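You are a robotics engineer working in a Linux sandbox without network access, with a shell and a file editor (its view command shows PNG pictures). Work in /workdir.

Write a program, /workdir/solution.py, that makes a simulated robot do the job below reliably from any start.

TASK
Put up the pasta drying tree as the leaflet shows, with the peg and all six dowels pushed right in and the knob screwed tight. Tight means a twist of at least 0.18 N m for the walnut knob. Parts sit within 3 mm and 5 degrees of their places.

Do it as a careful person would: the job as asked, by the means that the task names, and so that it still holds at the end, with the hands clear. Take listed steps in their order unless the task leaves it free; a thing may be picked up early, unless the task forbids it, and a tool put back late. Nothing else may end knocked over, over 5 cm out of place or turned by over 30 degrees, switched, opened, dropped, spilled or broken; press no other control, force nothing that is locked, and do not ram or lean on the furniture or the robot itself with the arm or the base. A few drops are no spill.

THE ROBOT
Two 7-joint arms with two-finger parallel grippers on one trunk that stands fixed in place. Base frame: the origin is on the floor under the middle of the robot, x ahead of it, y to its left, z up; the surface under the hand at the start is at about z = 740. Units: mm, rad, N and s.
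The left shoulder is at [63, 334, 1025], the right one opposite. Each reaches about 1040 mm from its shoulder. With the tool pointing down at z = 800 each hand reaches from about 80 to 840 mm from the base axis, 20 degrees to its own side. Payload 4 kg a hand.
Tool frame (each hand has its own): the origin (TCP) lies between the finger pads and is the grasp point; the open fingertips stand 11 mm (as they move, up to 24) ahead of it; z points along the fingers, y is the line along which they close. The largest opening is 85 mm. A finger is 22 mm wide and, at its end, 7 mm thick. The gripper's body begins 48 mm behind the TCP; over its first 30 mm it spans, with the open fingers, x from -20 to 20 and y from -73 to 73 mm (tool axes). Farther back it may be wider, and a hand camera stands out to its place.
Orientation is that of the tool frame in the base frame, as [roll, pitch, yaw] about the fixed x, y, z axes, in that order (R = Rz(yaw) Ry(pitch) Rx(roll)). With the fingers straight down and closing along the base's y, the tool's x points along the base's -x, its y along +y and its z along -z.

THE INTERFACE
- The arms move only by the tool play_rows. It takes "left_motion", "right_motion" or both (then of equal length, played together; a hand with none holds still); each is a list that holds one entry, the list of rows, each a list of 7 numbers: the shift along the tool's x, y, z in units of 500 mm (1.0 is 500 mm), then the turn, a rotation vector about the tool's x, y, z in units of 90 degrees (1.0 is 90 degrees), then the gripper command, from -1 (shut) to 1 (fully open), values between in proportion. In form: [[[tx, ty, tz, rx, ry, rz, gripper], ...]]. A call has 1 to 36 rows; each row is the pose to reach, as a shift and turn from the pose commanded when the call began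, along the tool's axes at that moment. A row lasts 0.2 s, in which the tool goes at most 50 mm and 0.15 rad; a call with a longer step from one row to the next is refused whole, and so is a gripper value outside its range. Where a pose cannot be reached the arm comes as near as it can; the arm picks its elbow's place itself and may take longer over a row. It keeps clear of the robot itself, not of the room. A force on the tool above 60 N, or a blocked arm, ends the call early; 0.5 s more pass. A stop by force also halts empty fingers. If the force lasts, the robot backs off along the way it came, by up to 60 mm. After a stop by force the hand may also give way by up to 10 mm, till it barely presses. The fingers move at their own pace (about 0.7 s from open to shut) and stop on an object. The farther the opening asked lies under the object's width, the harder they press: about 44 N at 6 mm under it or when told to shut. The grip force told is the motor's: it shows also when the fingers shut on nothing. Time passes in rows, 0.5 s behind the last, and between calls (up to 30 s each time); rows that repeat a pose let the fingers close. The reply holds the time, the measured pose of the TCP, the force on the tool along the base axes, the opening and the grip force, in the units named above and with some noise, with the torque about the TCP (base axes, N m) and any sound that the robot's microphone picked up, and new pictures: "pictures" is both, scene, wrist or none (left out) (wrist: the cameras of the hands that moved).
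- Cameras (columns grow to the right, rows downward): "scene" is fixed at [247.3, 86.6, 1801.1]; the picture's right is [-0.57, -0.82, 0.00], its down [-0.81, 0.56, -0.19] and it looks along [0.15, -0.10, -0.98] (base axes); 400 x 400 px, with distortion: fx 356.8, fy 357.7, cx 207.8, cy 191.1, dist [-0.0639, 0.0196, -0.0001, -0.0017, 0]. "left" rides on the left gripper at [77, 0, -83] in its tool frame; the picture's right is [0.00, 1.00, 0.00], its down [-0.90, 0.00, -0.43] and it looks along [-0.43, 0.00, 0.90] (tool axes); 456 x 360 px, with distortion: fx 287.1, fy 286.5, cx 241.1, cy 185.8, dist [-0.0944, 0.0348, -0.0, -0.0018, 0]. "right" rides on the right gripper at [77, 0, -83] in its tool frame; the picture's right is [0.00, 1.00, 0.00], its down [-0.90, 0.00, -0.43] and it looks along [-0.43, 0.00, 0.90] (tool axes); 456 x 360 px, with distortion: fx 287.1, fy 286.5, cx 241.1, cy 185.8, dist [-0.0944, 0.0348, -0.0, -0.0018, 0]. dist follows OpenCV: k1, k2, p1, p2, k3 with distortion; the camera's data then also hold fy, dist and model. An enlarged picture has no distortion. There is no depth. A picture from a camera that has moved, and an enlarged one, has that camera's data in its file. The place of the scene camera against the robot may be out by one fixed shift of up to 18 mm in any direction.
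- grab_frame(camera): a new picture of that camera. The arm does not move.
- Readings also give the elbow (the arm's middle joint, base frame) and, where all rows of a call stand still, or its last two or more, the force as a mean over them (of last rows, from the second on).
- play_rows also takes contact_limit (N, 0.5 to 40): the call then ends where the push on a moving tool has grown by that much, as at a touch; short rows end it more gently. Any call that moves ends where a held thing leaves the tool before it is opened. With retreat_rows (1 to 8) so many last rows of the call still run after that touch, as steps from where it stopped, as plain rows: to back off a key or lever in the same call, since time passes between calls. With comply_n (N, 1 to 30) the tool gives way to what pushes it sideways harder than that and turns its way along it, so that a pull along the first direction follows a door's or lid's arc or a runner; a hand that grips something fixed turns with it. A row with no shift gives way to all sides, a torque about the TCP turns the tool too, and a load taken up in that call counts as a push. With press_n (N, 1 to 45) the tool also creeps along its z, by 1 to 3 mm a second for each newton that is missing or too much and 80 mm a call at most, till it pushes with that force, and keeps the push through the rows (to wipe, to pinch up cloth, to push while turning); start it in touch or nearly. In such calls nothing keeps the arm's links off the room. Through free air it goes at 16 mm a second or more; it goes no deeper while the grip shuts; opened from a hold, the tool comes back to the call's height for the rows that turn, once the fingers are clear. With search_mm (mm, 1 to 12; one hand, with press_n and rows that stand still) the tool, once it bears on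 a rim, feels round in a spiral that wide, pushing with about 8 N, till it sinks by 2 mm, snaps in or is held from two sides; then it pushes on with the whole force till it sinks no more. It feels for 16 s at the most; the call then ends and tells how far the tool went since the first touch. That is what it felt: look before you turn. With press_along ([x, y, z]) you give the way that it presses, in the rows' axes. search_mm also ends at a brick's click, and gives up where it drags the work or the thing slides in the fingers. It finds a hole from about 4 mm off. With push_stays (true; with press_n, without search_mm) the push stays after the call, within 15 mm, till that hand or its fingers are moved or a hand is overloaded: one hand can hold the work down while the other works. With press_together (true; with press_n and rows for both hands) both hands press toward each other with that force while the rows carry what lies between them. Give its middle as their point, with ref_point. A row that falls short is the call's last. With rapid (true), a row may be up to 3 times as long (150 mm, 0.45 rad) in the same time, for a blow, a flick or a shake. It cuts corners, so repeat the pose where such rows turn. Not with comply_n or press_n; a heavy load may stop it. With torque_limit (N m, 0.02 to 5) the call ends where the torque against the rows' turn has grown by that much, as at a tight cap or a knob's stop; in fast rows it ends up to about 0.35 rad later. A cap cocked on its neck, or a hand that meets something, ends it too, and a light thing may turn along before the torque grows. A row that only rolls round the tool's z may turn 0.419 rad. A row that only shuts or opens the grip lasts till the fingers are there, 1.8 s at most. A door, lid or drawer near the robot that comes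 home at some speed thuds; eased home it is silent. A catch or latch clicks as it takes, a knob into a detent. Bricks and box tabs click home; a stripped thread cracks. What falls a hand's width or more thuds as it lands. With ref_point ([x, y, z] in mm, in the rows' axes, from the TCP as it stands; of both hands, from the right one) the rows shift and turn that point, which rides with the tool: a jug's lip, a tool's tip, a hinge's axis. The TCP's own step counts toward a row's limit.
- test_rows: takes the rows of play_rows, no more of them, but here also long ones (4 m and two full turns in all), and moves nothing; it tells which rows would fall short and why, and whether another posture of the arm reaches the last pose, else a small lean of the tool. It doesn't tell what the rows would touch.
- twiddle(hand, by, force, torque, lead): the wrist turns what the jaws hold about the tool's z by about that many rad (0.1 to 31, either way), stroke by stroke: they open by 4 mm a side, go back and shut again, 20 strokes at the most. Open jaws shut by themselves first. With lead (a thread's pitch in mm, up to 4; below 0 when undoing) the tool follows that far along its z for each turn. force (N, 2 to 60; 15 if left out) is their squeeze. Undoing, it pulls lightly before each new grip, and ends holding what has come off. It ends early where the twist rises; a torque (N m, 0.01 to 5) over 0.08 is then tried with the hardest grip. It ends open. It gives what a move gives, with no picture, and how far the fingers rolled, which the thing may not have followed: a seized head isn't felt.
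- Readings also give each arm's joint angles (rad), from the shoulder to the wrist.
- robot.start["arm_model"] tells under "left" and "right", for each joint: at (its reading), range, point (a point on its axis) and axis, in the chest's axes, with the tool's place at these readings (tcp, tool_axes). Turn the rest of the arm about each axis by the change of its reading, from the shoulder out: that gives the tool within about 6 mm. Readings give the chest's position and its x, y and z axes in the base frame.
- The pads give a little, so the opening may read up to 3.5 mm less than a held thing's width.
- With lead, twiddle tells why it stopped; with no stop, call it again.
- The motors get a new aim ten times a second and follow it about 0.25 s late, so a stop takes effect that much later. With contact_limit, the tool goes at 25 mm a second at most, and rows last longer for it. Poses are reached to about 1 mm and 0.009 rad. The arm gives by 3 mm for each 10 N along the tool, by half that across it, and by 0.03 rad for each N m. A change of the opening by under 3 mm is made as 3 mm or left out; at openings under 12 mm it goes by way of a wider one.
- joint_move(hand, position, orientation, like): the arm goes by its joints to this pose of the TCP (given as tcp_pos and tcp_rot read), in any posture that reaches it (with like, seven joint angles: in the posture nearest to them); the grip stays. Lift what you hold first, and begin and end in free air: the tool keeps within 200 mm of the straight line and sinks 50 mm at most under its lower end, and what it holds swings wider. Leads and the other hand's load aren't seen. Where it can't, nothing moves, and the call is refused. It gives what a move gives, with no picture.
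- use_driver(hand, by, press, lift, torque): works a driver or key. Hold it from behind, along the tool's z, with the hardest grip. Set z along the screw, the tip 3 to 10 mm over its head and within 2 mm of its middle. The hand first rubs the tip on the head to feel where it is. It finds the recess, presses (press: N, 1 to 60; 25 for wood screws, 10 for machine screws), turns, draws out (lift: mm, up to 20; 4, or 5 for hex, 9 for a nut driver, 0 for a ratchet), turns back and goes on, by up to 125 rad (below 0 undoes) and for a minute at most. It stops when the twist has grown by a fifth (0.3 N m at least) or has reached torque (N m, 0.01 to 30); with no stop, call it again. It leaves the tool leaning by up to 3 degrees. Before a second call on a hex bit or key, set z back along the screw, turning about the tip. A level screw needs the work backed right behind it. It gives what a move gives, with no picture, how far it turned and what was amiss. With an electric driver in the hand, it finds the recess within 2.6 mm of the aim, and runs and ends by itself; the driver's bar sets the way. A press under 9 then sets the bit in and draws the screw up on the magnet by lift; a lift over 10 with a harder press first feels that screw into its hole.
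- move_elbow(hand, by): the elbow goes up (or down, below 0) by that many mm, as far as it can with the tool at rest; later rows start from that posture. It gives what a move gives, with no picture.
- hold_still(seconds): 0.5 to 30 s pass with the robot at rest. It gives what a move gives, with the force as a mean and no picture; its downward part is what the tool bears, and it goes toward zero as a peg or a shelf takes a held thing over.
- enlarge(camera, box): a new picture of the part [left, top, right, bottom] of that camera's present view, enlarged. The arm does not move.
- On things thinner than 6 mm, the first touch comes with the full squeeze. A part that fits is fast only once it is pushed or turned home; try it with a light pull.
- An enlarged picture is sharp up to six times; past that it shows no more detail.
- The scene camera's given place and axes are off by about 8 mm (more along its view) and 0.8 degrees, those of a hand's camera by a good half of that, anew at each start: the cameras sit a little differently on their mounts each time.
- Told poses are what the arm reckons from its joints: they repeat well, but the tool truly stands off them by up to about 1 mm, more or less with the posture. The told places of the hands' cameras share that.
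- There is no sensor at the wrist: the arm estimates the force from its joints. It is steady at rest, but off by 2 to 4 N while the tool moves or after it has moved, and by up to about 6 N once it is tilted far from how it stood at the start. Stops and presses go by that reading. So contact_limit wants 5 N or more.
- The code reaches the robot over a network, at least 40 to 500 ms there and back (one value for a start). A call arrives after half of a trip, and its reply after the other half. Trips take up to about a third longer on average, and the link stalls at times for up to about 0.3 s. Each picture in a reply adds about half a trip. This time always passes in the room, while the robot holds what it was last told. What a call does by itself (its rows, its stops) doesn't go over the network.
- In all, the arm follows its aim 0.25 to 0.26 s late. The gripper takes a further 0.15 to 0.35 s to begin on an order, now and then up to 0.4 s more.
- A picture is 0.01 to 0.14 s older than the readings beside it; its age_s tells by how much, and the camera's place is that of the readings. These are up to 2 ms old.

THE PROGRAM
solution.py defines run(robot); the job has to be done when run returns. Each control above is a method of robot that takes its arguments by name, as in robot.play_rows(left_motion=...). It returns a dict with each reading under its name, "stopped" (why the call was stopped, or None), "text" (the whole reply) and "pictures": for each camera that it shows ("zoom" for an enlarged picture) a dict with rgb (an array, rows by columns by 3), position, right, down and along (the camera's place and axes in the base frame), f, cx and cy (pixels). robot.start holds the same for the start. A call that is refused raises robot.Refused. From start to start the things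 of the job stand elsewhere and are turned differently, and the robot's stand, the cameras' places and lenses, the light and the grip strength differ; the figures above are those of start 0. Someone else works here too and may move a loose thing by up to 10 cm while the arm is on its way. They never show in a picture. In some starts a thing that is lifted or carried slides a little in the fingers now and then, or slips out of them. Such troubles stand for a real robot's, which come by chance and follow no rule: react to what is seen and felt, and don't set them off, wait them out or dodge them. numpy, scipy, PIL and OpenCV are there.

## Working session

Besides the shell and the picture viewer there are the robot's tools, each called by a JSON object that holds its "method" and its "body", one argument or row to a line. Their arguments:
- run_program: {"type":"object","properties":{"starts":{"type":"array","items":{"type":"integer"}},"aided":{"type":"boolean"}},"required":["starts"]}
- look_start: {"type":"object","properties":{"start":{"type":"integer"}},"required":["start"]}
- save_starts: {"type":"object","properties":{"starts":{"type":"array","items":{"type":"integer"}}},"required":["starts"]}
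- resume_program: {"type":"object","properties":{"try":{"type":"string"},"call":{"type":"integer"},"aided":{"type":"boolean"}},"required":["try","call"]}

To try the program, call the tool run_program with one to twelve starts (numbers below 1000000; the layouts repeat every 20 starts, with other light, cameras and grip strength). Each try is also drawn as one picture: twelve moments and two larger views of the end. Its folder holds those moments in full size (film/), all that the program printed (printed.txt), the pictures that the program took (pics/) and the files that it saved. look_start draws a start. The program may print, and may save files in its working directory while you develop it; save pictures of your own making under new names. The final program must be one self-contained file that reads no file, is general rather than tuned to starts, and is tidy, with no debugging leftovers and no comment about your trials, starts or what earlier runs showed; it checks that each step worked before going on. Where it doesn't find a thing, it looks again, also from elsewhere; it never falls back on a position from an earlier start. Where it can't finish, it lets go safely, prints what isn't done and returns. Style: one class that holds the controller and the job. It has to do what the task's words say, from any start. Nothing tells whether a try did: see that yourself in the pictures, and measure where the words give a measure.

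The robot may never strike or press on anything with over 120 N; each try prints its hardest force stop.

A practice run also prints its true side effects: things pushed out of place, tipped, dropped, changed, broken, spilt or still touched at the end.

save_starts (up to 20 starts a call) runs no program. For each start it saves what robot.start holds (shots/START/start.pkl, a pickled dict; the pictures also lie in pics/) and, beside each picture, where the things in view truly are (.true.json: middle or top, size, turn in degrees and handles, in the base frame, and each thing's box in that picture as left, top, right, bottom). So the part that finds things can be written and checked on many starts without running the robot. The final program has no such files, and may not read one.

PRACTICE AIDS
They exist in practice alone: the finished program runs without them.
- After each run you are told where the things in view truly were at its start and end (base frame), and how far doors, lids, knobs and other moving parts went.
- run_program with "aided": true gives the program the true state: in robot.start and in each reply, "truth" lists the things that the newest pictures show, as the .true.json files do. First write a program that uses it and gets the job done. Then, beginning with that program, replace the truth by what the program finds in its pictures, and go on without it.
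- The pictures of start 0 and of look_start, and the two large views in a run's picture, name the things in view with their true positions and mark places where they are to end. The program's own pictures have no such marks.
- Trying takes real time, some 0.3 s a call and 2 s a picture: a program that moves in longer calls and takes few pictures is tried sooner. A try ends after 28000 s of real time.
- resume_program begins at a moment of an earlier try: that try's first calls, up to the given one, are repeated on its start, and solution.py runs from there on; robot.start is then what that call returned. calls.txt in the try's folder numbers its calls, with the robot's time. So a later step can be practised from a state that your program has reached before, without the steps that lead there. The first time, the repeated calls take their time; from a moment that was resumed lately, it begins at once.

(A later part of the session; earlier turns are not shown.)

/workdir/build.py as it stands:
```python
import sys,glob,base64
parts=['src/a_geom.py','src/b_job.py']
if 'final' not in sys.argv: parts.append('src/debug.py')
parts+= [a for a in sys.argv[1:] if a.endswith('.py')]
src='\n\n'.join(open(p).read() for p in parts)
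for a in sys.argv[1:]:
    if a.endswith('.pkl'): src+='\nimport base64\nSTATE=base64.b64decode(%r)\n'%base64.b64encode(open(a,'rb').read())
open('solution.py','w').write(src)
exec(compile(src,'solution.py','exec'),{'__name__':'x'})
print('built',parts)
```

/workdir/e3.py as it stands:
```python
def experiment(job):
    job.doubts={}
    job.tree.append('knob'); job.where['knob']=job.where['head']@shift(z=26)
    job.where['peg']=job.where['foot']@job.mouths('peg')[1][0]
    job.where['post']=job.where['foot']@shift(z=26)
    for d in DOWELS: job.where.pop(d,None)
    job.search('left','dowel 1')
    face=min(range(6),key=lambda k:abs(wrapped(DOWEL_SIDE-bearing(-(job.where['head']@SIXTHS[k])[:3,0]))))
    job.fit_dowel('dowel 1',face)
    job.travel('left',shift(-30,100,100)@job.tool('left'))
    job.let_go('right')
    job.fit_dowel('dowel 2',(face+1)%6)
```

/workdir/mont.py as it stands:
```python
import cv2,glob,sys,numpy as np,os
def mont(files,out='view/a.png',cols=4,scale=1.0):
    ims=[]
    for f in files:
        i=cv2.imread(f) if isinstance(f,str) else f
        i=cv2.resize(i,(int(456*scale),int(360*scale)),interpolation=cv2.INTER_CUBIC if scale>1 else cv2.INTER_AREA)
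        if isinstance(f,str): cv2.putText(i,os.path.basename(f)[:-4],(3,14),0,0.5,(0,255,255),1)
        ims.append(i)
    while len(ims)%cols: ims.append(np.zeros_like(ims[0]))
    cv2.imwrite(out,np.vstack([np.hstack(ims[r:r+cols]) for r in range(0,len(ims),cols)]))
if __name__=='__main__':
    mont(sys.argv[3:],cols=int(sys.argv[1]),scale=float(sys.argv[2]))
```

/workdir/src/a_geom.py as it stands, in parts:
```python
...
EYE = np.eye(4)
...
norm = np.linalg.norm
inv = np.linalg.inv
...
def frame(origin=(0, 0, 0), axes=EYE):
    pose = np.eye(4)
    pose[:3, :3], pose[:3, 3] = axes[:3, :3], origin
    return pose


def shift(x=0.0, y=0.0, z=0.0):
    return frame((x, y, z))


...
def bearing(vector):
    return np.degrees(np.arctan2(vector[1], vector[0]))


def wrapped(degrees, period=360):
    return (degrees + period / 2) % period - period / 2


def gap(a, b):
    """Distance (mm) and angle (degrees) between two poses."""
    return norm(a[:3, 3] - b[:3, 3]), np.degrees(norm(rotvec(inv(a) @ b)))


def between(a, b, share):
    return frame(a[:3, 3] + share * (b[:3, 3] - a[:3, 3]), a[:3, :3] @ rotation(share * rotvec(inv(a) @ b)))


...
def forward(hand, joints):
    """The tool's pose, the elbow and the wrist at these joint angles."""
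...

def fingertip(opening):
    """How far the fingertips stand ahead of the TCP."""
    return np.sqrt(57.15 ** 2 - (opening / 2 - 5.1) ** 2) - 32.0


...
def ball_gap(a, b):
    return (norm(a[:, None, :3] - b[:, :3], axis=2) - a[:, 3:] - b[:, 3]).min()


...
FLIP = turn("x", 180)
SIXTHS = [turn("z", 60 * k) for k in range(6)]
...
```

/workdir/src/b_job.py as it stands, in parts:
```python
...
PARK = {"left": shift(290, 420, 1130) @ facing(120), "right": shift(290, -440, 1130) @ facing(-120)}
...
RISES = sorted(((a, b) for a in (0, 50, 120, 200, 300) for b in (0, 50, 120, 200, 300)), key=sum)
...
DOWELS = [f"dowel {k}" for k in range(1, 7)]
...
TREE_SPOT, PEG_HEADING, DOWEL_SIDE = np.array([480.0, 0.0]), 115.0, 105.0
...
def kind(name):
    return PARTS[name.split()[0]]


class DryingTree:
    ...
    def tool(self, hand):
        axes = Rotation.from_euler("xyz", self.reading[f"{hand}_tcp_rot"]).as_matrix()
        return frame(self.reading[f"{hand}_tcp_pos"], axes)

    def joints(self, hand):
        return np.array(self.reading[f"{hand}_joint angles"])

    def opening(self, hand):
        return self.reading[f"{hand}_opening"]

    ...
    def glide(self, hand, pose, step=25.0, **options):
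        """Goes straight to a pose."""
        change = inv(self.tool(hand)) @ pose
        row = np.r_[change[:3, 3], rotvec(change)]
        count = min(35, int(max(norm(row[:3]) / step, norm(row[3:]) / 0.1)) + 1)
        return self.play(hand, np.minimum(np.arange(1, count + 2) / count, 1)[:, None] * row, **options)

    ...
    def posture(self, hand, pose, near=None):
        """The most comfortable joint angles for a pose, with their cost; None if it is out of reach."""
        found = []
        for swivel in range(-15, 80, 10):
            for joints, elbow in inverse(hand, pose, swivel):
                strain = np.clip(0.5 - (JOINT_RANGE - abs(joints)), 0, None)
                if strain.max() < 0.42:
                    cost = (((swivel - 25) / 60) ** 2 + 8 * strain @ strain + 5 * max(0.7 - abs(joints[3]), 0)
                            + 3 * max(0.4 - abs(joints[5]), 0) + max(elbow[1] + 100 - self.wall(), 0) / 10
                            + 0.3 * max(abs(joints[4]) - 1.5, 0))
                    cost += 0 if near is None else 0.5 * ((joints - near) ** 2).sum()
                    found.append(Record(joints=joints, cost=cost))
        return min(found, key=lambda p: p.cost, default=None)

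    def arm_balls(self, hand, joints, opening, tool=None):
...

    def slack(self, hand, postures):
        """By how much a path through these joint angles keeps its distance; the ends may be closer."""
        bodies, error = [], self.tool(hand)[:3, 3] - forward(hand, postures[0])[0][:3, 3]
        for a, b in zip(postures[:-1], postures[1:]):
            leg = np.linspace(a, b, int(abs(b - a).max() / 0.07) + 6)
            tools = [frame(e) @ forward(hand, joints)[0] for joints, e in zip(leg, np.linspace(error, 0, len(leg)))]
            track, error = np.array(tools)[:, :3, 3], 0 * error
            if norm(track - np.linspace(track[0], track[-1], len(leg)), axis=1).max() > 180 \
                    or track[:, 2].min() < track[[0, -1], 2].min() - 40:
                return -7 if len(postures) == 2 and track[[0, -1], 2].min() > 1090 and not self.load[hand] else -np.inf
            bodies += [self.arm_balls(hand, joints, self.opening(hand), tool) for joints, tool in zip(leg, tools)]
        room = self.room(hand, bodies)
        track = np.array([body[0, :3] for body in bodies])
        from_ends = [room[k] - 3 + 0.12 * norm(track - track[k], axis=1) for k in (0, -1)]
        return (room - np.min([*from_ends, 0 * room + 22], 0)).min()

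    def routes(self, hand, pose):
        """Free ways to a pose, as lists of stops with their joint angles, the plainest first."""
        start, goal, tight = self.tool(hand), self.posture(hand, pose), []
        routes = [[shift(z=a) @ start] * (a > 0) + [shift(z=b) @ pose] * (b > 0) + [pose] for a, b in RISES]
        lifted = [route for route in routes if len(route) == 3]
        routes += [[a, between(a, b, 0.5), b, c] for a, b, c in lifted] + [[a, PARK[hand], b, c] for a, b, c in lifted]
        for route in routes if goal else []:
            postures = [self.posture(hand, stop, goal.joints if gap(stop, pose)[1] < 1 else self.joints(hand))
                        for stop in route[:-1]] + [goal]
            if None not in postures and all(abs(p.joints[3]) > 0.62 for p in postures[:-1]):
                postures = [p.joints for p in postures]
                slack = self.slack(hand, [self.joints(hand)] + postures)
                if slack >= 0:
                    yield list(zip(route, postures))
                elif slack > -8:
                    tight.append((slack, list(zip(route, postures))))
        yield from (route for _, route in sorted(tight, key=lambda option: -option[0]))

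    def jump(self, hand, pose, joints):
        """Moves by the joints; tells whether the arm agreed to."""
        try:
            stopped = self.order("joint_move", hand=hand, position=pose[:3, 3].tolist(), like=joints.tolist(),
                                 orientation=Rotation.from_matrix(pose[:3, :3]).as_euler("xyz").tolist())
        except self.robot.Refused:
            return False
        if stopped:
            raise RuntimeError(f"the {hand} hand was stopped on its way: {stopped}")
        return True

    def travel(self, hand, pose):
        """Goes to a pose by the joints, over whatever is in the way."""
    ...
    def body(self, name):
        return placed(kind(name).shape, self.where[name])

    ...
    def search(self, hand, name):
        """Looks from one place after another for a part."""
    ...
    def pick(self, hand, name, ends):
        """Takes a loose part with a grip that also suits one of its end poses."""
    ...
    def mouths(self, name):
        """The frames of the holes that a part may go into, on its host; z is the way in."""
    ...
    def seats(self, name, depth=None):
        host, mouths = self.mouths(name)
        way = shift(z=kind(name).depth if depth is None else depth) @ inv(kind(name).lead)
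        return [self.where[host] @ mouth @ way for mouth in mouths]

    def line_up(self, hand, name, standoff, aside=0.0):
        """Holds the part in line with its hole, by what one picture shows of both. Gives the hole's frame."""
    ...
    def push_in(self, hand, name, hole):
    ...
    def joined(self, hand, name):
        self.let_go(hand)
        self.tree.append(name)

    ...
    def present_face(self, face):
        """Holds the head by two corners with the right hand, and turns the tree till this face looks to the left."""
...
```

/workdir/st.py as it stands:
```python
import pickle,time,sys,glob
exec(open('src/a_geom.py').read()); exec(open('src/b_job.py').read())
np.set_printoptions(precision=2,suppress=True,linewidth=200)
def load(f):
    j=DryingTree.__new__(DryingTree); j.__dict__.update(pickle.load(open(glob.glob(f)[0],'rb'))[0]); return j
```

```bash
cd /workdir && python3 - <<'E'
a=open('src/a_geom.py').read(); b=open('src/b_job.py').read()
a=a.replace('''def fingertip(opening):''','''def stages(hand, start, goal):
    """Splits a move of the joints into stages, in each of which the tool keeps near a straight line."""
    track = np.array([forward(hand, joints)[0][:3, 3] for joints in np.linspace(start, goal, 15)])
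    if norm(track - np.linspace(track[0], track[-1], 15), axis=1).max() < 170:
        return [goal]
    return stages(hand, start, (start + goal) / 2) + stages(hand, (start + goal) / 2, goal)


def fingertip(opening):''')
b=b.replace("+ 0.3 * max(abs(joints[4]) - 1.5, 0))","+ 1.5 * max(abs(joints[4]) - 1.5, 0))")
i=b.index('    def slack('); k=b.index('    def jump')
b=b[:i]+'''    def slack(self, hand, postures):
        """By how much a path through these joint angles keeps its distance; the ends may be closer."""
        bodies, error = [], self.tool(hand)[:3, 3] - forward(hand, postures[0])[0][:3, 3]
        for a, b in zip(postures[:-1], postures[1:]):
            leg = np.linspace(a, b, int(abs(b - a).max() / 0.07) + 6)
            tools = [frame(e) @ forward(hand, joints)[0] for joints, e in zip(leg, np.linspace(error, 0, len(leg)))]
            heights, error = np.array(tools)[:, 2, 3], 0 * error
            if heights.min() < heights[[0, -1]].min() - 40:
                return -np.inf
            bodies += [self.arm_balls(hand, joints, self.opening(hand), tool) for joints, tool in zip(leg, tools)]
        room = self.room(hand, bodies)
        track = np.array([body[0, :3] for body in bodies])
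        from_ends = [room[k] - 3 + 0.12 * norm(track - track[k], axis=1) for k in (0, -1)]
        return (room - np.min([*from_ends, 0 * room + 22], 0)).min()

    def routes(self, hand, pose):
        """Free ways to a pose, as lists of stops with their joint angles, the plainest first."""
        start, goal, spare = self.tool(hand), self.posture(hand, pose), []
        routes = [[shift(z=a) @ start] * (a > 0) + [shift(z=b) @ pose] * (b > 0) + [pose] for a, b in RISES]
        lifted = [route for route in routes if len(route) == 3]
        routes += [[a, between(a, b, 0.5), b, c] for a, b, c in lifted] + [[a, PARK[hand], b, c] for a, b, c in lifted]
        for route in routes if goal else []:
            postures = [self.posture(hand, stop, goal.joints if gap(stop, pose)[1] < 1 else self.joints(hand))
                        for stop in route[:-1]] + [goal]
            if None not in postures and all(abs(p.joints[3]) > 0.62 for p in postures[:-1]):
                postures = [self.joints(hand)] + [p.joints for p in postures]
                stops = [(stop if joints is b else forward(hand, joints)[0], joints)
                         for a, b, stop in zip(postures, postures[1:], route) for joints in stages(hand, a, b)]
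                slack = self.slack(hand, postures)
                if slack >= 0 and len(stops) == len(route):
                    yield stops
                elif slack > -8:
                    spare.append((len(stops) - min(slack, 0), stops))
        if goal and min(start[2, 3], pose[2, 3]) > 1090 and not self.load[hand]:
            yield [(pose, goal.joints)]
        yield from (stops for _, stops in sorted(spare, key=lambda option: option[0]))

'''+b[k:]
open('src/a_geom.py','w').write(a); open('src/b_job.py','w').write(b)
E
cat > /tmp/a.py <<'E'
from st import *
j=load('runs/013_start7/state_205_end*')
hold=kind('dowel').grips[0]
for tw in (EYE,FLIP):
    pose=shift(z=60)@j.where['dowel 1']@tw@hold.pose
    t=time.time(); r=next(j.routes('left',pose),None); print(j.posture('left',pose),r and [q for _,q in r],time.time()-t)
E
python3 - <<'E' | head -30
exec(open('/tmp/a.py').read())
E
python3 build.py e3.py runs/011_start7/state_191_end.pkl
```

```text
namespace(joints=array([ 0.43,  1.05,  0.3 ,  1.03, -0.01,  1.64, -2.7 ]), cost=np.float64(0.6885357384733246)) [array([ 0.43,  1.05,  0.3 ,  1.03, -0.01,  1.64, -2.7 ])] 0.026081323623657227
namespace(joints=array([-0.34,  0.51, -0.17,  2.38,  1.13, -0.4 , -0.33]), cost=np.float64(1.1142895078157546)) [array([-0.34,  0.51, -0.17,  2.38,  1.13, -0.4 , -0.33])] 0.014839649200439453
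built ['src/a_geom.py', 'src/b_job.py', 'src/debug.py', 'e3.py']
```

{"method": "resume_program", "body": {
  "try": "011_start7",
  "call": 191
}}

```text
start 7: the program ran to its end; ended at 700 s after 30 calls; force stops 0; side effects: gk tree head is still touched; gk tree arm5 is still touched; picture: runs/014_start7/film.png
truly, at the start (base frame, mm): marble foot middle [507.0, 45.0, 773.0], turned 124.0 degrees; beech post middle [582.0, -229.0, 751.0], turned -18.0 degrees; walnut peg middle [331.0, -193.0, 748.0], turned 178.0 degrees; walnut head middle [393.0, -126.0, 753.0], turned 175.0 degrees; beech dowel middle [601.0, 411.0, 761.0], turned -36.0 degrees; beech dowel middle [581.0, 384.0, 761.0], turned -36.0 degrees; beech dowel middle [561.0, 356.0, 761.0], turned -36.0 degrees; beech dowel middle [541.0, 329.0, 761.0], turned -36.0 degrees; beech dowel middle [521.0, 301.0, 761.0], turned -36.0 degrees; beech dowel middle [501.0, 274.0, 761.0], turned -36.0 degrees; walnut knob middle [404.0, -261.0, 754.0], turned -126.0 degrees; dowel rest middle [551.0, 342.0, 750.0], turned -126.0 degrees; leaflet middle [827.0, 79.0, 873.0], turned -94.0 degrees
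truly, at the end (base frame, mm): marble foot middle [509.0, 50.0, 773.0], turned 18.0 degrees; beech post middle [509.0, 50.0, 880.0], turned -165.0 degrees; walnut peg middle [511.0, 43.0, 787.0], turned 18.0 degrees; walnut head middle [509.0, 50.0, 969.0], turned -165.0 degrees; beech dowel middle [601.0, 411.0, 761.0], turned -36.0 degrees; beech dowel middle [581.0, 384.0, 761.0], turned -36.0 degrees; beech dowel middle [561.0, 356.0, 761.0], turned -36.0 degrees; beech dowel middle [541.0, 329.0, 761.0], turned -36.0 degrees; beech dowel middle [521.0, 301.0, 761.0], turned -36.0 degrees; beech dowel middle [502.0, 274.0, 961.0], turned -36.0 degrees; walnut knob middle [509.0, 50.0, 996.0], turned 105.0 degrees; dowel rest middle [551.0, 342.0, 750.0], turned -126.0 degrees; leaflet middle [827.0, 79.0, 873.0], turned -94.0 degrees
calls 216 t 699.7 tree ['foot', 'post', 'peg', 'head', 'knob']
!! refused it found no way there; nothing moved
!! the left hand finds no free way
Error RuntimeError('the left hand finds no free way') [('run', 1225), ('experiment', 1240), ('fit_dowel', 1120), ('line_up', 990), ('travel', 694)]
```

```bash
cd /workdir && cat runs/014_start7/log.txt | tail -32 | cut -c1-220;  cat > /tmp/a.py <<'E'
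from st import *
j=load('runs/014_start7/state_216_end*')
hold=kind('dowel').grips[0]
pose=j.seats('dowel 1',-23)[0]@inv(j.load['left'].pose)
print(j.joints('left'))
for r in islice(j.routes('left',pose),4): print([q for _,q in r])
E
python3 - <<'E' | head -30
exec(open('/tmp/a.py').read())
E
```

```text
  > travel(right, [ 507.    48.7 1028. ]) #195
  fit #198 head True score 0.82 at [508.4  49.8 969.5] moved [1.3 1.2 0. ] rot [0.1 0.  0.2]
  #199 r play [507.9, 49.1, 1017.7] F[1.2, -1.3, 1.1] T[0.23, -0.01, 0.2] op 84.8/0 
  #200 r play [508.7, 50.3, 982.8] F[2.4, -0.2, 1.9] T[0.2, 0.21, -0.03] op 84.8/0 {'contact_limit': 8}
  #201 r play [508.6, 50.4, 983.2] F[2.1, -0.3, 1.8] T[0.19, 0.16, -0.05] op 66.8/39 
  #202 r play [509.2, 50.4, 983.2] F[1.9, -1.0, 1.2] T[0.08, -0.15, 0.38] op 66.8/39 
  fit #204 head True score 0.81 at [509.3  50.1 969.4] moved [ 0.4  0.3 -0.1] rot [-0.1  0.1  0. ]
  > pick(left, dowel 1, ..) #204
    #205 l play [480.0, 330.1, 1110.4] F[0.3, 0.5, -0.9] T[-0.22, 0.09, 0.19] op 21.2/0 
    > travel(left, [526.9 252.1 834.6]) #205
    fit #208 dowel 1 True score 0.95 at [501.3 273.7 761. ] moved [-2.   3.9  0. ] rot [0.  0.  0.1]
    #209 l play [525.0, 255.4, 819.4] F[1.4, -3.2, 0.1] T[0.47, 0.34, 0.11] op 21.6/0 
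    #210 l play [524.2, 256.6, 774.7] F[0.3, -2.1, 0.5] T[0.38, 0.11, 0.1] op 21.2/0 {'contact_limit': 8}
    fit #212 dowel 1 True score 0.87 at [501.3 273.6 761.1] moved [ 0.  -0.1  0.1] rot [-0. -0.  0.]
    #213 l play [524.5, 256.4, 774.8] F[0.0, -2.4, 0.4] T[0.35, 0.1, -0.04] op 10.0/39 
    #214 l play [525.0, 256.4, 804.8] F[1.7, -2.7, 0.7] T[0.54, 0.43, 0.08] op 10.0/39 
  > line_up(left, dowel 1, 8) #214
    > travel(left, [468.  200.4 983. ]) #214
!! refused it found no way there; nothing moved
      #215 l join [525.1, 256.1, 924.6] F[1.3, -3.8, -1.1] T[0.56, 0.44, -0.17] op 10.0/39 {'like': [-0.87, 0.44, -1.04, 1.96, -0.3, 0.74, 1.42], 'got': [0.44, 0.94, 0.37, 0.97, -0.01, 1.82, -2.63]}
!! refused it found no way there; nothing moved
      #215 l join [525.1, 256.1, 924.6] F[1.3, -3.8, -1.1] T[0.56, 0.44, -0.17] op 10.0/39 {'like': [-0.87, 0.44, -1.04, 1.96, -0.3, 0.74, 1.42], 'got': [0.44, 0.94, 0.37, 0.97, -0.01, 1.82, -2.63]}
!! refused it found no way there; nothing moved
      #215 l join [525.1, 256.1, 924.6] F[1.3, -3.8, -1.1] T[0.56, 0.44, -0.17] op 10.0/39 {'like': [-0.97, 0.38, -1.16, 1.87, -0.28, 0.88, 1.34], 'got': [0.44, 0.94, 0.37, 0.97, -0.01, 1.82, -2.63]}
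!! refused it found no way there; nothing moved
      #216 l join [525.1, 255.9, 974.8] F[1.1, -3.5, -1.8] T[0.48, 0.41, -0.21] op 10.0/40 {'like': [-0.97, 0.38, -1.16, 1.87, -0.28, 0.88, 1.34], 'got': [0.42, 0.9, 0.35, 0.89, 0.02, 1.94, -2.62]}
!! refused it found no way there; nothing moved
      #216 l join [525.1, 255.9, 974.8] F[1.1, -3.5, -1.8] T[0.48, 0.41, -0.21] op 10.0/40 {'like': [-0.97, 0.38, -1.16, 1.87, -0.28, 0.88, 1.34], 'got': [0.42, 0.9, 0.35, 0.89, 0.02, 1.94, -2.62]}
      !! the left hand finds no free way
    !! the left hand finds no free way
  !! the left hand finds no free way
Error RuntimeError('the left hand finds no free way') [('run', 1225), ('experiment', 1240), ('fit_dowel', 1120), ('line_up', 990), ('travel', 694)]
[ 0.42  0.9   0.35  0.89  0.02  1.94 -2.62]
[array([-0.97,  0.38, -1.16,  1.87, -0.28,  0.88,  1.34]), array([-0.87,  0.44, -1.04,  1.96, -0.3 ,  0.74,  1.42])]
```

```bash
cd /workdir && cat > /tmp/a.py <<'E'
from st import *
j=load('runs/014_start7/state_216_end*')
a=np.array([0.44, 0.94, 0.37, 0.97, -0.01, 1.82, -2.63]); b=np.array([-0.87, 0.44, -1.04, 1.96, -0.3, 0.74, 1.42])
r=j.arm_balls('right',j.joints('right'),66.8,j.tool('right'))
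for q in np.linspace(a,b,12):
    t,e,w=forward('left',q); print(t[:3,3],e,w,round(ball_gap(j.arm_balls('left',q,10),r)))
E
python3 - <<'E' | head -30
exec(open('/tmp/a.py').read())
E
grep -h -B1 -A1 "refused" runs/*/log.txt | grep join | cut -c1-250 | awk '!s[$0]++' | head -20
```

```text
[522.72 260.29 930.29] [ 367.45  190.26 1273.18] [ 666.18  153.24 1182.77] 29
[518.88 267.75 911.21] [ 371.44  231.48 1288.37] [ 663.97  203.43 1176.92] 74
[514.45 268.43 898.94] [ 369.47  271.68 1303.01] [ 654.91  246.48 1173.86] 114
[510.35 264.07 893.7 ] [ 361.89  309.97 1317.07] [ 640.37  282.54 1173.96] 127
[506.88 256.41 895.13] [ 349.15  345.52 1330.54] [ 621.46  311.98 1177.22] 127
[503.86 247.02 902.35] [ 331.84  377.6  1343.37] [ 599.01  335.3  1183.31] 131
[500.8  237.12 914.08] [ 310.66  405.6  1355.54] [ 573.64  353.02 1191.66] 125
[497.13 227.55 928.75] [ 286.38  429.02 1367.03] [ 545.87  365.62 1201.42] 106
[492.31 218.82 944.65] [ 259.84  447.5  1377.82] [ 516.16  373.51 1211.65] 95
[485.97 211.22 960.04] [ 231.93  460.84 1387.88] [ 484.98  377.11 1221.32] 77
[477.97 204.91 973.32] [ 203.55  468.97 1397.18] [ 452.87  376.86 1229.43] 48
[468.36 200.07 983.13] [ 175.58  471.99 1405.72] [ 420.38  373.25 1235.12] 52
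      #182 r join [404.7, -261.0, 800.7] F[1.4, -0.1, -0.3] T[0.07, 0.05, 0.15] op 29.6/38 {'like': [0.62, 0.76, -0.32, 0.51, 0.23, 1.88, 0.17], 'got': [-0.32, 0.65, -0.73, 2.13, 0.75, 0.63, 0.78]}
      !! joint_move was refused: it found no way there; nothing moved
    !! joint_move was refused: it found no way there; nothing moved
  !! joint_move was refused: it found no way there; nothing moved
RuntimeError: joint_move was refused: it found no way there; nothing moved
  #183 l join [290.3, 419.8, 1130.3] F[1.6, 0.1, -0.2] T[-0.07, 0.37, 0.05] op 85.2/0 {'like': [-0.59, 0.45, -0.59, 2.3, -1.99, 1.6, 2.81], 'got': [-2.23, 0.3, -2.18, 1.71, 0.24, 1.6, 1.09]}
  #184 l join [290.5, 420.2, 1180.6] F[0.4, -0.4, 0.3] T[-0.07, 0.0, 0.05] op 85.2/0 {'like': [-0.59, 0.45, -0.59, 2.3, -1.99, 1.6, 2.81], 'got': [-2.19, 0.29, -2.18, 1.54, 0.24, 1.76, 1.09]}
  #185 l join [290.3, 420.3, 1230.8] F[0.7, 0.3, -1.1] T[-0.17, 0.13, -0.04] op 85.2/0 {'like': [-2.6, 0.18, -2.48, 1.38, 0.12, 1.89, 1.2], 'got': [-2.45, 0.18, -2.26, 1.36, 0.14, 1.89, 1.27]}
  #185 l join [290.3, 420.3, 1230.8] F[0.7, 0.3, -1.1] T[-0.17, 0.13, -0.04] op 85.2/0 {'like': [-0.59, 0.45, -0.59, 2.3, -1.99, 1.6, 2.81], 'got': [-2.45, 0.18, -2.26, 1.36, 0.14, 1.89, 1.27]}
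  #185 l join [290.3, 420.3, 1230.8] F[0.7, 0.3, -1.1] T[-0.17, 0.13, -0.04] op 85.2/0 {'like': [-0.5, 0.52, -0.52, 2.32, -2.0, 1.63, 2.91], 'got': [-2.45, 0.18, -2.26, 1.36, 0.14, 1.89, 1.27]}
  #185 l join [290.3, 420.3, 1230.8] F[0.7, 0.3, -1.1] T[-0.17, 0.13, -0.04] op 85.2/0 {'like': [-0.34, 0.5, -0.18, 2.35, -1.84, 1.59, 2.88], 'got': [-2.45, 0.18, -2.26, 1.36, 0.14, 1.89, 1.27]}
      #215 l join [525.1, 256.1, 924.6] F[1.3, -3.8, -1.1] T[0.56, 0.44, -0.17] op 10.0/39 {'like': [-0.87, 0.44, -1.04, 1.96, -0.3, 0.74, 1.42], 'got': [0.44, 0.94, 0.37, 0.97, -0.01, 1.82, -2.63]}
      #215 l join [525.1, 256.1, 924.6] F[1.3, -3.8, -1.1] T[0.56, 0.44, -0.17] op 10.0/39 {'like': [-0.97, 0.38, -1.16, 1.87, -0.28, 0.88, 1.34], 'got': [0.44, 0.94, 0.37, 0.97, -0.01, 1.82, -2.63]}
      #216 l join [525.1, 255.9, 974.8] F[1.1, -3.5, -1.8] T[0.48, 0.41, -0.21] op 10.0/40 {'like': [-0.97, 0.38, -1.16, 1.87, -0.28, 0.88, 1.34], 'got': [0.42, 0.9, 0.35, 0.89, 0.02, 1.94, -2.62]}
```

```bash
cd /workdir && cat > e3.py <<'E'
def experiment(job):
    job.doubts={}
    job.tree.append('knob'); job.where['knob']=job.where['head']@shift(z=26)
    job.where['peg']=job.where['foot']@job.mouths('peg')[1][0]
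    job.where['post']=job.where['foot']@shift(z=26)
    for d in DOWELS: job.where.pop(d,None)
    job.search('left','dowel 1')
    face=min(range(6),key=lambda k:abs(wrapped(DOWEL_SIDE-bearing(-(job.where['head']@SIXTHS[k])[:3,0]))))
    job.present_face(face)
    name='dowel 1'
    job.pick("left", name, job.seats(name))
    job.travel('left',shift(z=150)@job.tool('left'))
    for d in (25,45,70,100,130,170):
        pose=job.seats(name,-d)[0]@inv(job.load['left'].pose)
        ok=job.jump('left',pose,job.posture('left',pose).joints); print('standoff',d,ok)
        if ok: break
    else:
        a=job.joints('left'); b=job.posture('left',job.seats(name,-25)[0]@inv(job.load['left'].pose)).joints
        for q in np.linspace(a,b,5)[1:]: print(job.jump('left',forward('left',q)[0],q))
    job.travel=lambda *a: job.glide(*a)
    job.push_in("left", name, job.line_up("left", name, 8))
    del job.travel
    job.joined("left", name)
E
python3 build.py e3.py runs/011_start7/state_191_end.pkl
```

```text
built ['src/a_geom.py', 'src/b_job.py', 'src/debug.py', 'e3.py']
```

{"method": "resume_program", "body": {
  "try": "011_start7",
  "call": 191
}}

```text
start 7: the program ran to its end; ended at 739 s after 52 calls; force stops 0; side effects: gk tree head is still touched; picture: runs/015_start7/film.png
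truly, at the start (base frame, mm): marble foot middle [507.0, 45.0, 773.0], turned 124.0 degrees; beech post middle [582.0, -229.0, 751.0], turned -18.0 degrees; walnut peg middle [331.0, -193.0, 748.0], turned 178.0 degrees; walnut head middle [393.0, -126.0, 753.0], turned 175.0 degrees; beech dowel middle [601.0, 411.0, 761.0], turned -36.0 degrees; beech dowel middle [581.0, 384.0, 761.0], turned -36.0 degrees; beech dowel middle [561.0, 356.0, 761.0], turned -36.0 degrees; beech dowel middle [541.0, 329.0, 761.0], turned -36.0 degrees; beech dowel middle [521.0, 301.0, 761.0], turned -36.0 degrees; beech dowel middle [501.0, 274.0, 761.0], turned -36.0 degrees; walnut knob middle [404.0, -261.0, 754.0], turned -126.0 degrees; dowel rest middle [551.0, 342.0, 750.0], turned -126.0 degrees; leaflet middle [827.0, 79.0, 873.0], turned -94.0 degrees
truly, at the end (base frame, mm): marble foot middle [514.0, 48.0, 773.0], turned 15.0 degrees; beech post middle [512.0, 48.0, 881.0], turned -165.0 degrees; walnut peg middle [515.0, 42.0, 787.0], turned 15.0 degrees; walnut head middle [510.0, 48.0, 969.0], turned -165.0 degrees; beech dowel middle [601.0, 411.0, 761.0], turned -36.0 degrees; beech dowel middle [581.0, 384.0, 761.0], turned -36.0 degrees; beech dowel middle [561.0, 356.0, 761.0], turned -36.0 degrees; beech dowel middle [541.0, 329.0, 761.0], turned -36.0 degrees; beech dowel middle [521.0, 301.0, 761.0], turned -36.0 degrees; beech dowel middle [485.0, 141.0, 966.0], turned 105.0 degrees; walnut knob middle [510.0, 48.0, 997.0], turned 105.0 degrees; dowel rest middle [551.0, 342.0, 750.0], turned -126.0 degrees; leaflet middle [827.0, 79.0, 873.0], turned -94.0 degrees
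calls 237 t 739.4 tree ['foot', 'post', 'peg', 'head', 'knob', 'dowel 1']
!! refused it found no way there; nothing moved
```

```bash
cd /workdir && cat runs/015_start7/log.txt | tail -52 | cut -c1-200; ls runs/015_start7/o*; python3 mont.py 2 2 $(ls runs/015_start7/o*.jpg | tail -2)
```

```text
  #214 l play [524.4, 256.2, 804.4] F[0.6, -2.5, -0.9] T[0.34, 0.35, -0.07] op 10.0/38 
> travel(left, [524.4 256.2 954.4]) #214
!! refused it found no way there; nothing moved
#215 l join [524.6, 256.1, 954.4] F[1.3, -2.5, -0.2] T[0.3, 0.37, -0.08] op 10.0/39 {'like': [-0.87, 0.44, -1.04, 1.96, -0.29, 0.74, 1.41], 'got': [0.43, 0.91, 0.37, 0.94, 0.0, 1.87, -2.63]}
standoff 25 False
!! refused it found no way there; nothing moved
#215 l join [524.6, 256.1, 954.4] F[1.3, -2.5, -0.2] T[0.3, 0.37, -0.08] op 10.0/39 {'like': [-0.94, 0.43, -1.05, 1.97, -0.3, 0.77, 1.46], 'got': [0.43, 0.91, 0.37, 0.94, 0.0, 1.87, -2.63]}
standoff 45 False
!! refused it found no way there; nothing moved
#215 l join [524.6, 256.1, 954.4] F[1.3, -2.5, -0.2] T[0.3, 0.37, -0.08] op 10.0/39 {'like': [-1.02, 0.43, -1.06, 1.97, -0.3, 0.81, 1.52], 'got': [0.43, 0.91, 0.37, 0.94, 0.0, 1.87, -2.63]}
standoff 70 False
!! refused it found no way there; nothing moved
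#215 l join [524.6, 256.1, 954.4] F[1.3, -2.5, -0.2] T[0.3, 0.37, -0.08] op 10.0/39 {'like': [-1.1, 0.43, -1.06, 1.97, -0.31, 0.86, 1.59], 'got': [0.43, 0.91, 0.37, 0.94, 0.0, 1.87, -2.63]}
standoff 100 False
!! refused it found no way there; nothing moved
#215 l join [524.6, 256.1, 954.4] F[1.3, -2.5, -0.2] T[0.3, 0.37, -0.08] op 10.0/39 {'like': [-1.17, 0.43, -1.05, 1.97, -0.3, 0.91, 1.66], 'got': [0.43, 0.91, 0.37, 0.94, 0.0, 1.87, -2.63]}
standoff 130 False
!! refused it found no way there; nothing moved
#215 l join [524.6, 256.1, 954.4] F[1.3, -2.5, -0.2] T[0.3, 0.37, -0.08] op 10.0/39 {'like': [-1.26, 0.44, -1.02, 1.94, -0.29, 0.98, 1.74], 'got': [0.43, 0.91, 0.37, 0.94, 0.0, 1.87, -2.63]}
standoff 170 False
True
True
True
True
> line_up(left, dowel 1, 8) #219
  #220 l play [468.2, 201.0, 983.0] F[0.7, 1.7, -0.5] T[-0.28, 0.19, 0.07] op 10.0/38 
  #221 l play [471.6, 186.4, 983.1] F[0.6, 1.7, 0.0] T[-0.48, 0.0, 0.08] op 10.0/39 
  fit #223 dowel 1 True score 0.77 at [478.9 158.5 969.4] moved [ 0.  -0.1 -0.4] rot [0.2 0.  0. ]
  fit #223 head True score 0.76 at [508.5  49.9 969.1] moved [-0.9 -0.6 -0.4] rot [-0.2 -0.1 -0.6]
  #224 l play [472.2, 185.8, 982.1] F[0.1, 1.1, 0.1] T[-0.41, -0.02, 0.14] op 10.0/39 
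> push_in(left, dowel 1, [501.1  77.9 969. ]) #224
  #225 l play [480.0, 166.5, 981.8] F[-4.9, 16.7, 2.2] T[-0.66, -0.05, 0.16] op 10.0/39 {'contact_limit': 20}
  #226 l play [478.4, 168.0, 981.3] F[-1.1, 8.6, 0.5] T[-0.24, -0.06, 0.25] op 10.0/38 {'press_n': 8}
   depth 10.98 push 8.6
  #227 l play [479.4, 167.2, 981.8] F[-2.8, 12.4, 1.5] T[-0.35, -0.03, 0.21] op 10.0/39 {'press_n': 12}
   depth 12.01 push 12.7
  #228 l play [479.8, 166.4, 981.8] F[-4.3, 15.2, 2.3] T[-0.38, 0.0, 0.16] op 10.0/38 {'press_n': 16}
   depth 12.89 push 15.8
  #229 l play [480.4, 165.3, 982.0] F[-4.4, 17.6, 1.7] T[-0.4, 0.04, 0.04] op 10.0/39 {'press_n': 20}
   depth 14.05 push 18.1
  #230 l play [481.6, 162.6, 981.1] F[-5.5, 21.2, 1.3] T[-0.43, 0.17, 0.18] op 10.0/38 {'press_n': 24}
   depth 16.97 push 21.9
  #231 l play [483.2, 159.5, 981.2] F[-7.5, 25.0, 1.3] T[-0.26, 0.03, 0.21] op 10.0/39 {'press_n': 28}
   depth 20.3 push 26.1
  #232 l play [484.0, 156.3, 982.3] F[-8.1, 27.8, 2.7] T[-0.07, 0.22, 0.11] op 10.0/39 {'press_n': 32}
   depth 23.52 push 28.9
  fit #234 dowel 1 True score 0.79 at [491.4 128.4 969. ] moved [-0.1 -0.   2.1] rot [-0.9 -0.2 -0.1]
   depth seen 23.76
  #235 l play [478.9, 165.8, 980.6] F[1.6, 3.7, -2.9] T[-0.02, 0.04, 0.11] op 10.0/39 {'press_n': 1}
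> let_go(left) #235
  #236 l play [478.8, 166.3, 980.5] F[1.1, 0.8, -0.3] T[-0.36, -0.1, 0.06] op 25.6/0 
  #237 l play [472.4, 189.2, 1018.8] F[1.8, 0.7, -0.7] T[-0.3, 0.06, -0.09] op 25.6/0 
runs/015_start7/o198.jpg
runs/015_start7/o204.jpg
runs/015_start7/o208.jpg
runs/015_start7/o212.jpg
runs/015_start7/o223.jpg
runs/015_start7/o234.jpg
```

View /workdir/view/a.png

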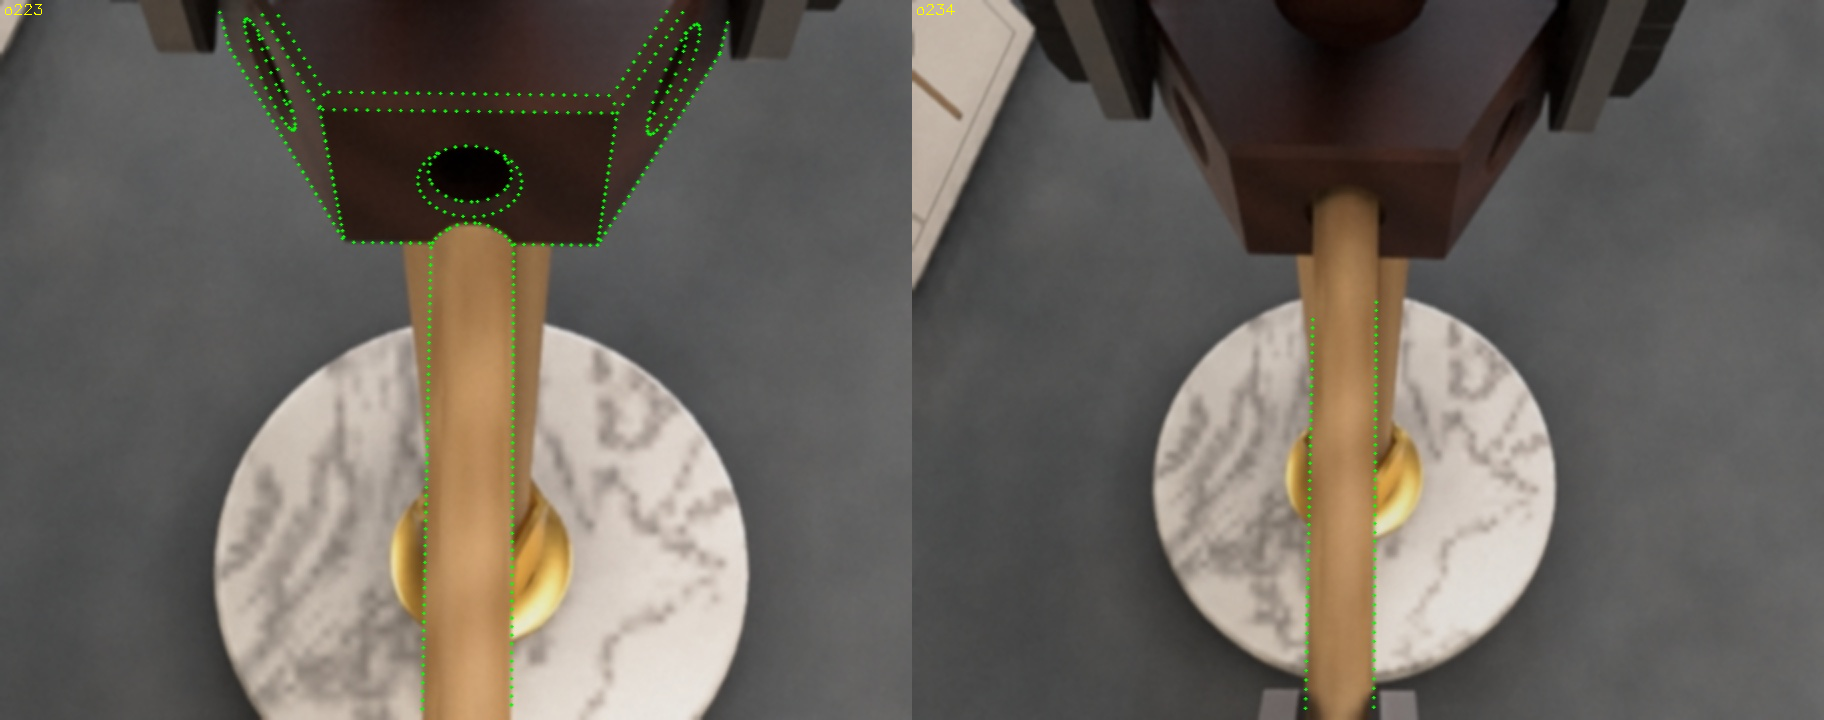

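```bash
cd /workdir && ls runs/015_start7/film; cat runs/015_start7/printed.txt | head; python3 -c "
import json,glob
f=glob.glob('shots/7/pics/*scene.true.json')[0]; d=json.load(open(f)); print(type(d)); 
for t in (d if isinstance(d,list) else d.get('things',d)): print(t)
" | cut -c1-400 | head -20
```

```text
00_638s.png
01_638s.png
02_674s.png
03_674s.png
04_674s.png
05_674s.png
06_710s.png
07_710s.png
08_710s.png
09_710s.png
10_739s.png
11_739s.png
calls 237 t 739.4 tree ['foot', 'post', 'peg', 'head', 'knob', 'dowel 1']
!! refused it found no way there; nothing moved
<class 'dict'>
{'name': 'marble foot', 'centre': [507.0, 45.0, 773.0], 'size': [160.0, 160.0, 66.0], 'yaw': 124.0, 'tilt': 0, 'foot_top_z': [740.0, 806.0], 'box': [194, 203, 241, 234]}
{'name': 'beech post', 'centre': [582.0, -229.0, 751.0], 'size': [25.0, 22.0, 228.0], 'yaw': -18.0, 'tilt': 90, 'foot_top_z': [740.0, 762.0], 'box': [267, 233, 292, 280]}
{'name': 'walnut peg', 'centre': [331.0, -193.0, 748.0], 'size': [16.0, 62.0, 16.0], 'yaw': 178.0, 'tilt': 0, 'foot_top_z': [740.0, 756.0], 'box': [197, 266, 209, 281]}
{'name': 'walnut head', 'centre': [393.0, -126.0, 753.0], 'size': [67.0, 58.0, 26.0], 'yaw': 175.0, 'tilt': 0, 'foot_top_z': [740.0, 766.0], 'box': [201, 246, 221, 265]}
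{'name': 'beech dowel', 'centre': [601.0, 411.0, 761.0], 'size': [150.0, 10.0, 10.0], 'yaw': -36.0, 'tilt': 6, 'foot_top_z': [755.0, 766.0], 'box': [190, 166, 214, 169]}
{'name': 'beech dowel', 'centre': [581.0, 384.0, 761.0], 'size': [150.0, 10.0, 10.0], 'yaw': -36.0, 'tilt': 6, 'foot_top_z': [755.0, 766.0], 'box': [188, 169, 213, 174]}
{'name': 'beech dowel', 'centre': [561.0, 356.0, 761.0], 'size': [150.0, 10.0, 10.0], 'yaw': -36.0, 'tilt': 6, 'foot_top_z': [755.0, 766.0], 'box': [186, 174, 211, 178]}
{'name': 'beech dowel', 'centre': [541.0, 329.0, 761.0], 'size': [150.0, 10.0, 10.0], 'yaw': -36.0, 'tilt': 6, 'foot_top_z': [755.0, 766.0], 'box': [184, 178, 210, 182]}
{'name': 'beech dowel', 'centre': [521.0, 301.0, 761.0], 'size': [150.0, 10.0, 10.0], 'yaw': -36.0, 'tilt': 6, 'foot_top_z': [755.0, 766.0], 'box': [182, 182, 209, 186]}
{'name': 'beech dowel', 'centre': [501.0, 274.0, 761.0], 'size': [150.0, 10.0, 10.0], 'yaw': -36.0, 'tilt': 6, 'foot_top_z': [755.0, 766.0], 'box': [179, 186, 207, 190]}
{'name': 'walnut knob', 'centre': [404.0, -261.0, 754.0], 'size': [30.0, 30.0, 29.0], 'yaw': -126.0, 'tilt': 0, 'foot_top_z': [740.0, 769.0], 'box': [230, 272, 241, 285]}
{'name': 'dowel rest', 'centre': [551.0, 342.0, 750.0], 'size': [210.0, 120.0, 21.0], 'yaw': -126.0, 'tilt': 0, 'foot_top_z': [740.0, 761.0], 'box': [176, 169, 210, 196]}
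{'name': 'leaflet', 'centre': [827.0, 79.0, 873.0], 'size': [420.0, 193.0, 265.0], 'yaw': -94.0, 'tilt': 0, 'foot_top_z': [740.0, 1005.0], 'box': [241, 108, 343, 230]}
```

View /workdir/runs/015_start7/film.png

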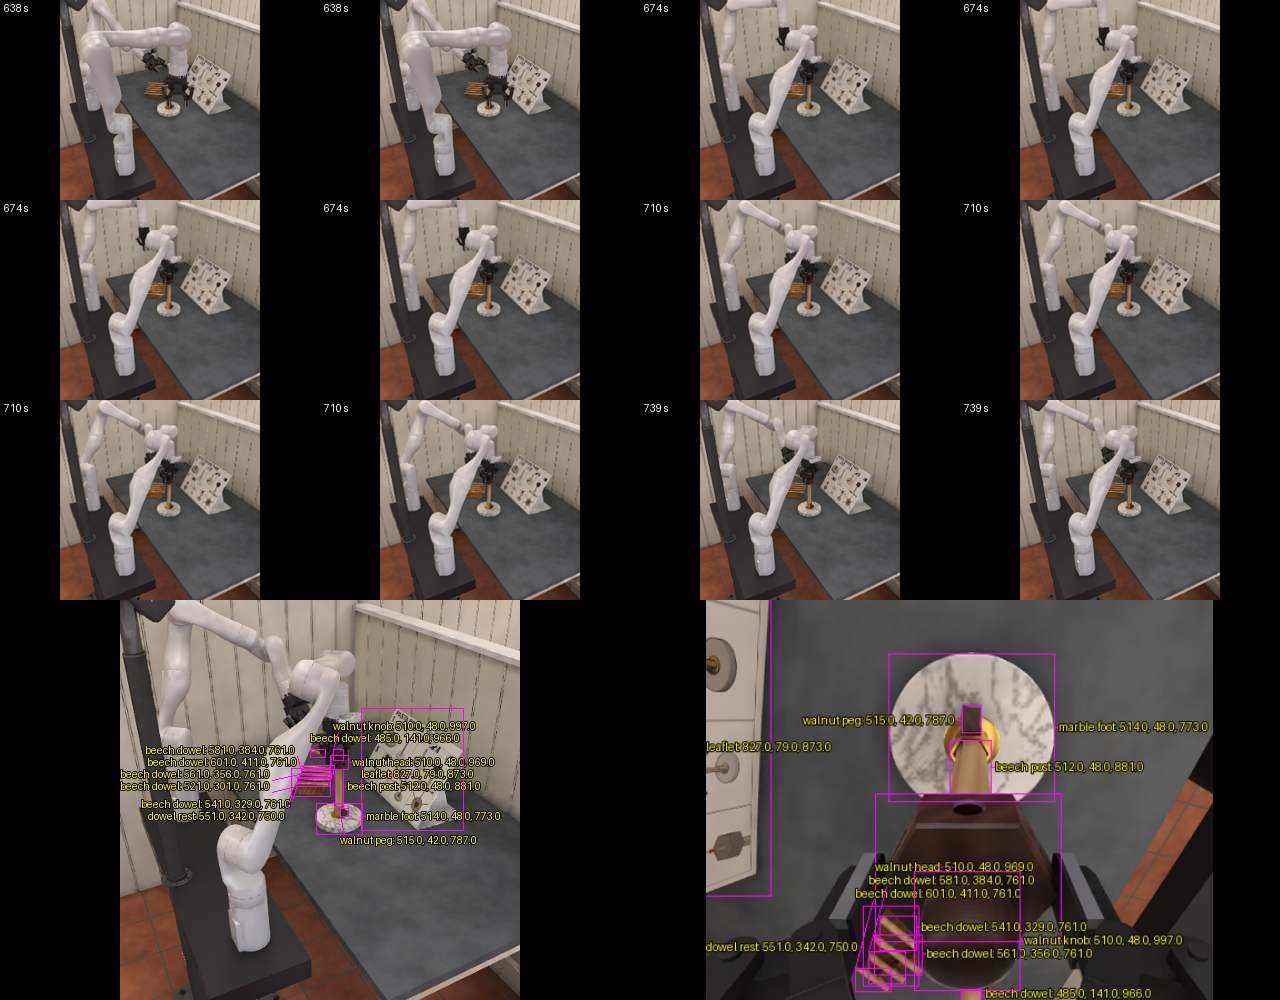

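```bash
cd /workdir && cat > /tmp/a.py <<'E'
from st import *
V,W=pickle.load(open('runs/011_start7/views.pkl','rb'))
import mont
ims=[]
for v in V:
    print(v.camera[:3,2],v.camera[:3,3],v.f)
    im=(np.clip(v.smooth/ 90,0,1)**0.6*255)[...,::-1].astype(np.uint8); ims.append(im)
mont.mont(ims,cols=2,scale=1.5)
E
python3 - <<'E'
exec(open('/tmp/a.py').read())
E
```

```text
[ 0.31 -0.63 -0.71] [ 460.21  143.91 1091.19] 402.7
```

View /workdir/view/a.png

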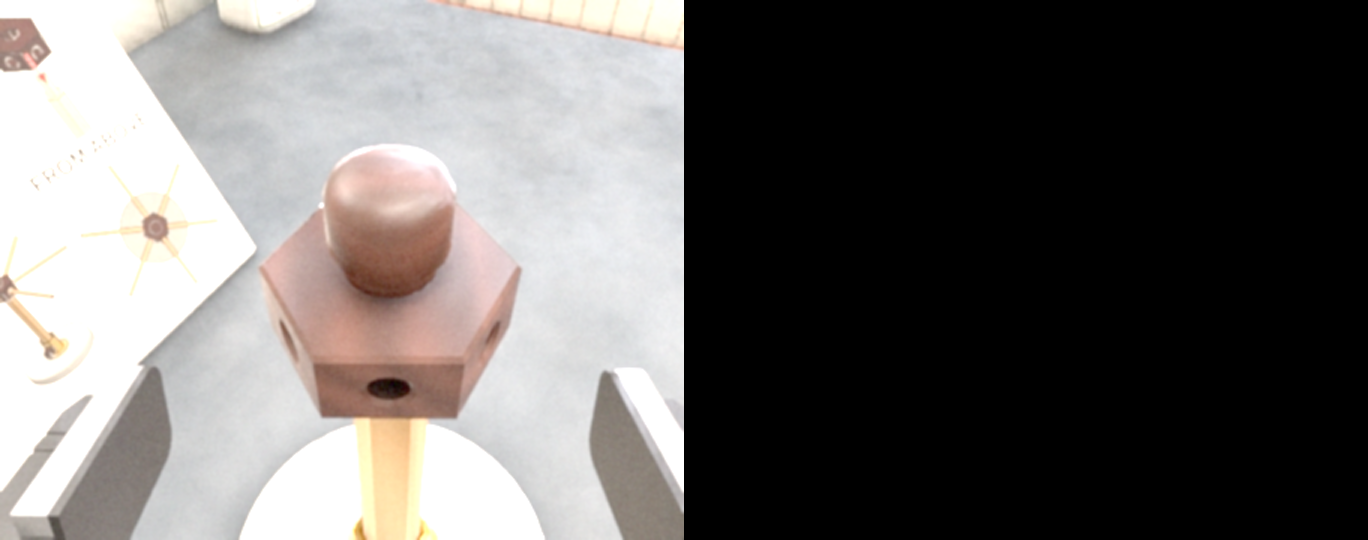

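```bash
cd /workdir && for d in runs/00[1-4]*; do echo $d $(ls $d/pics/*.png | wc -l); done; ls runs/001*/pics/*.png runs/002*/pics/*.png | head -40 | xargs -n1 basename | tr '\n' ' '; python3 mont.py 6 0.6 $(ls runs/001*/pics/*zoom.png runs/002*/pics/*zoom.png | head -30)
```

```text
runs/002_start0 8
runs/003_start0 19
runs/004_start0 8
000_left.png 000_right.png 000_scene.png 002_right.png 003_zoom.png 004_zoom.png 005_zoom.png 006_zoom.png ls: cannot access 'runs/001*/pics/*.png': No such file or directory
ls: cannot access 'runs/001*/pics/*zoom.png': No such file or directory
```

View /workdir/view/a.png

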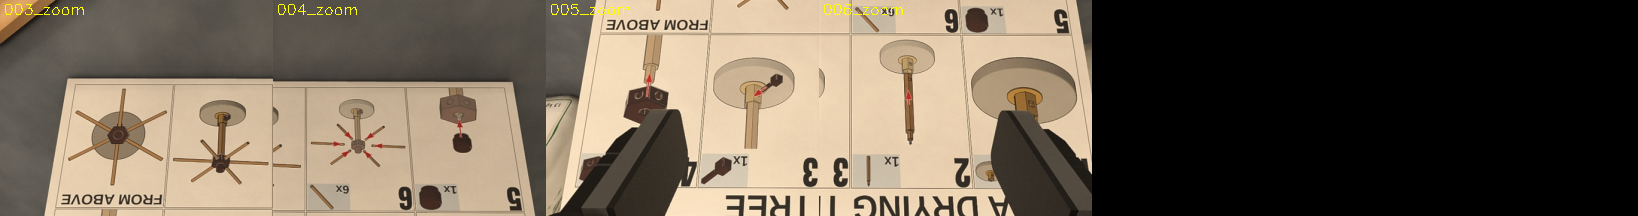

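```bash
cd /workdir && python3 - <<'E'
import cv2
a=cv2.imread('runs/002_start0/pics/003_zoom.png'); print(a.shape)
cv2.imwrite('view/a.png',cv2.resize(a[130:340,100:456],None,fx=4,fy=4,interpolation=cv2.INTER_CUBIC))
E
```

```text
(360, 456, 3)
```

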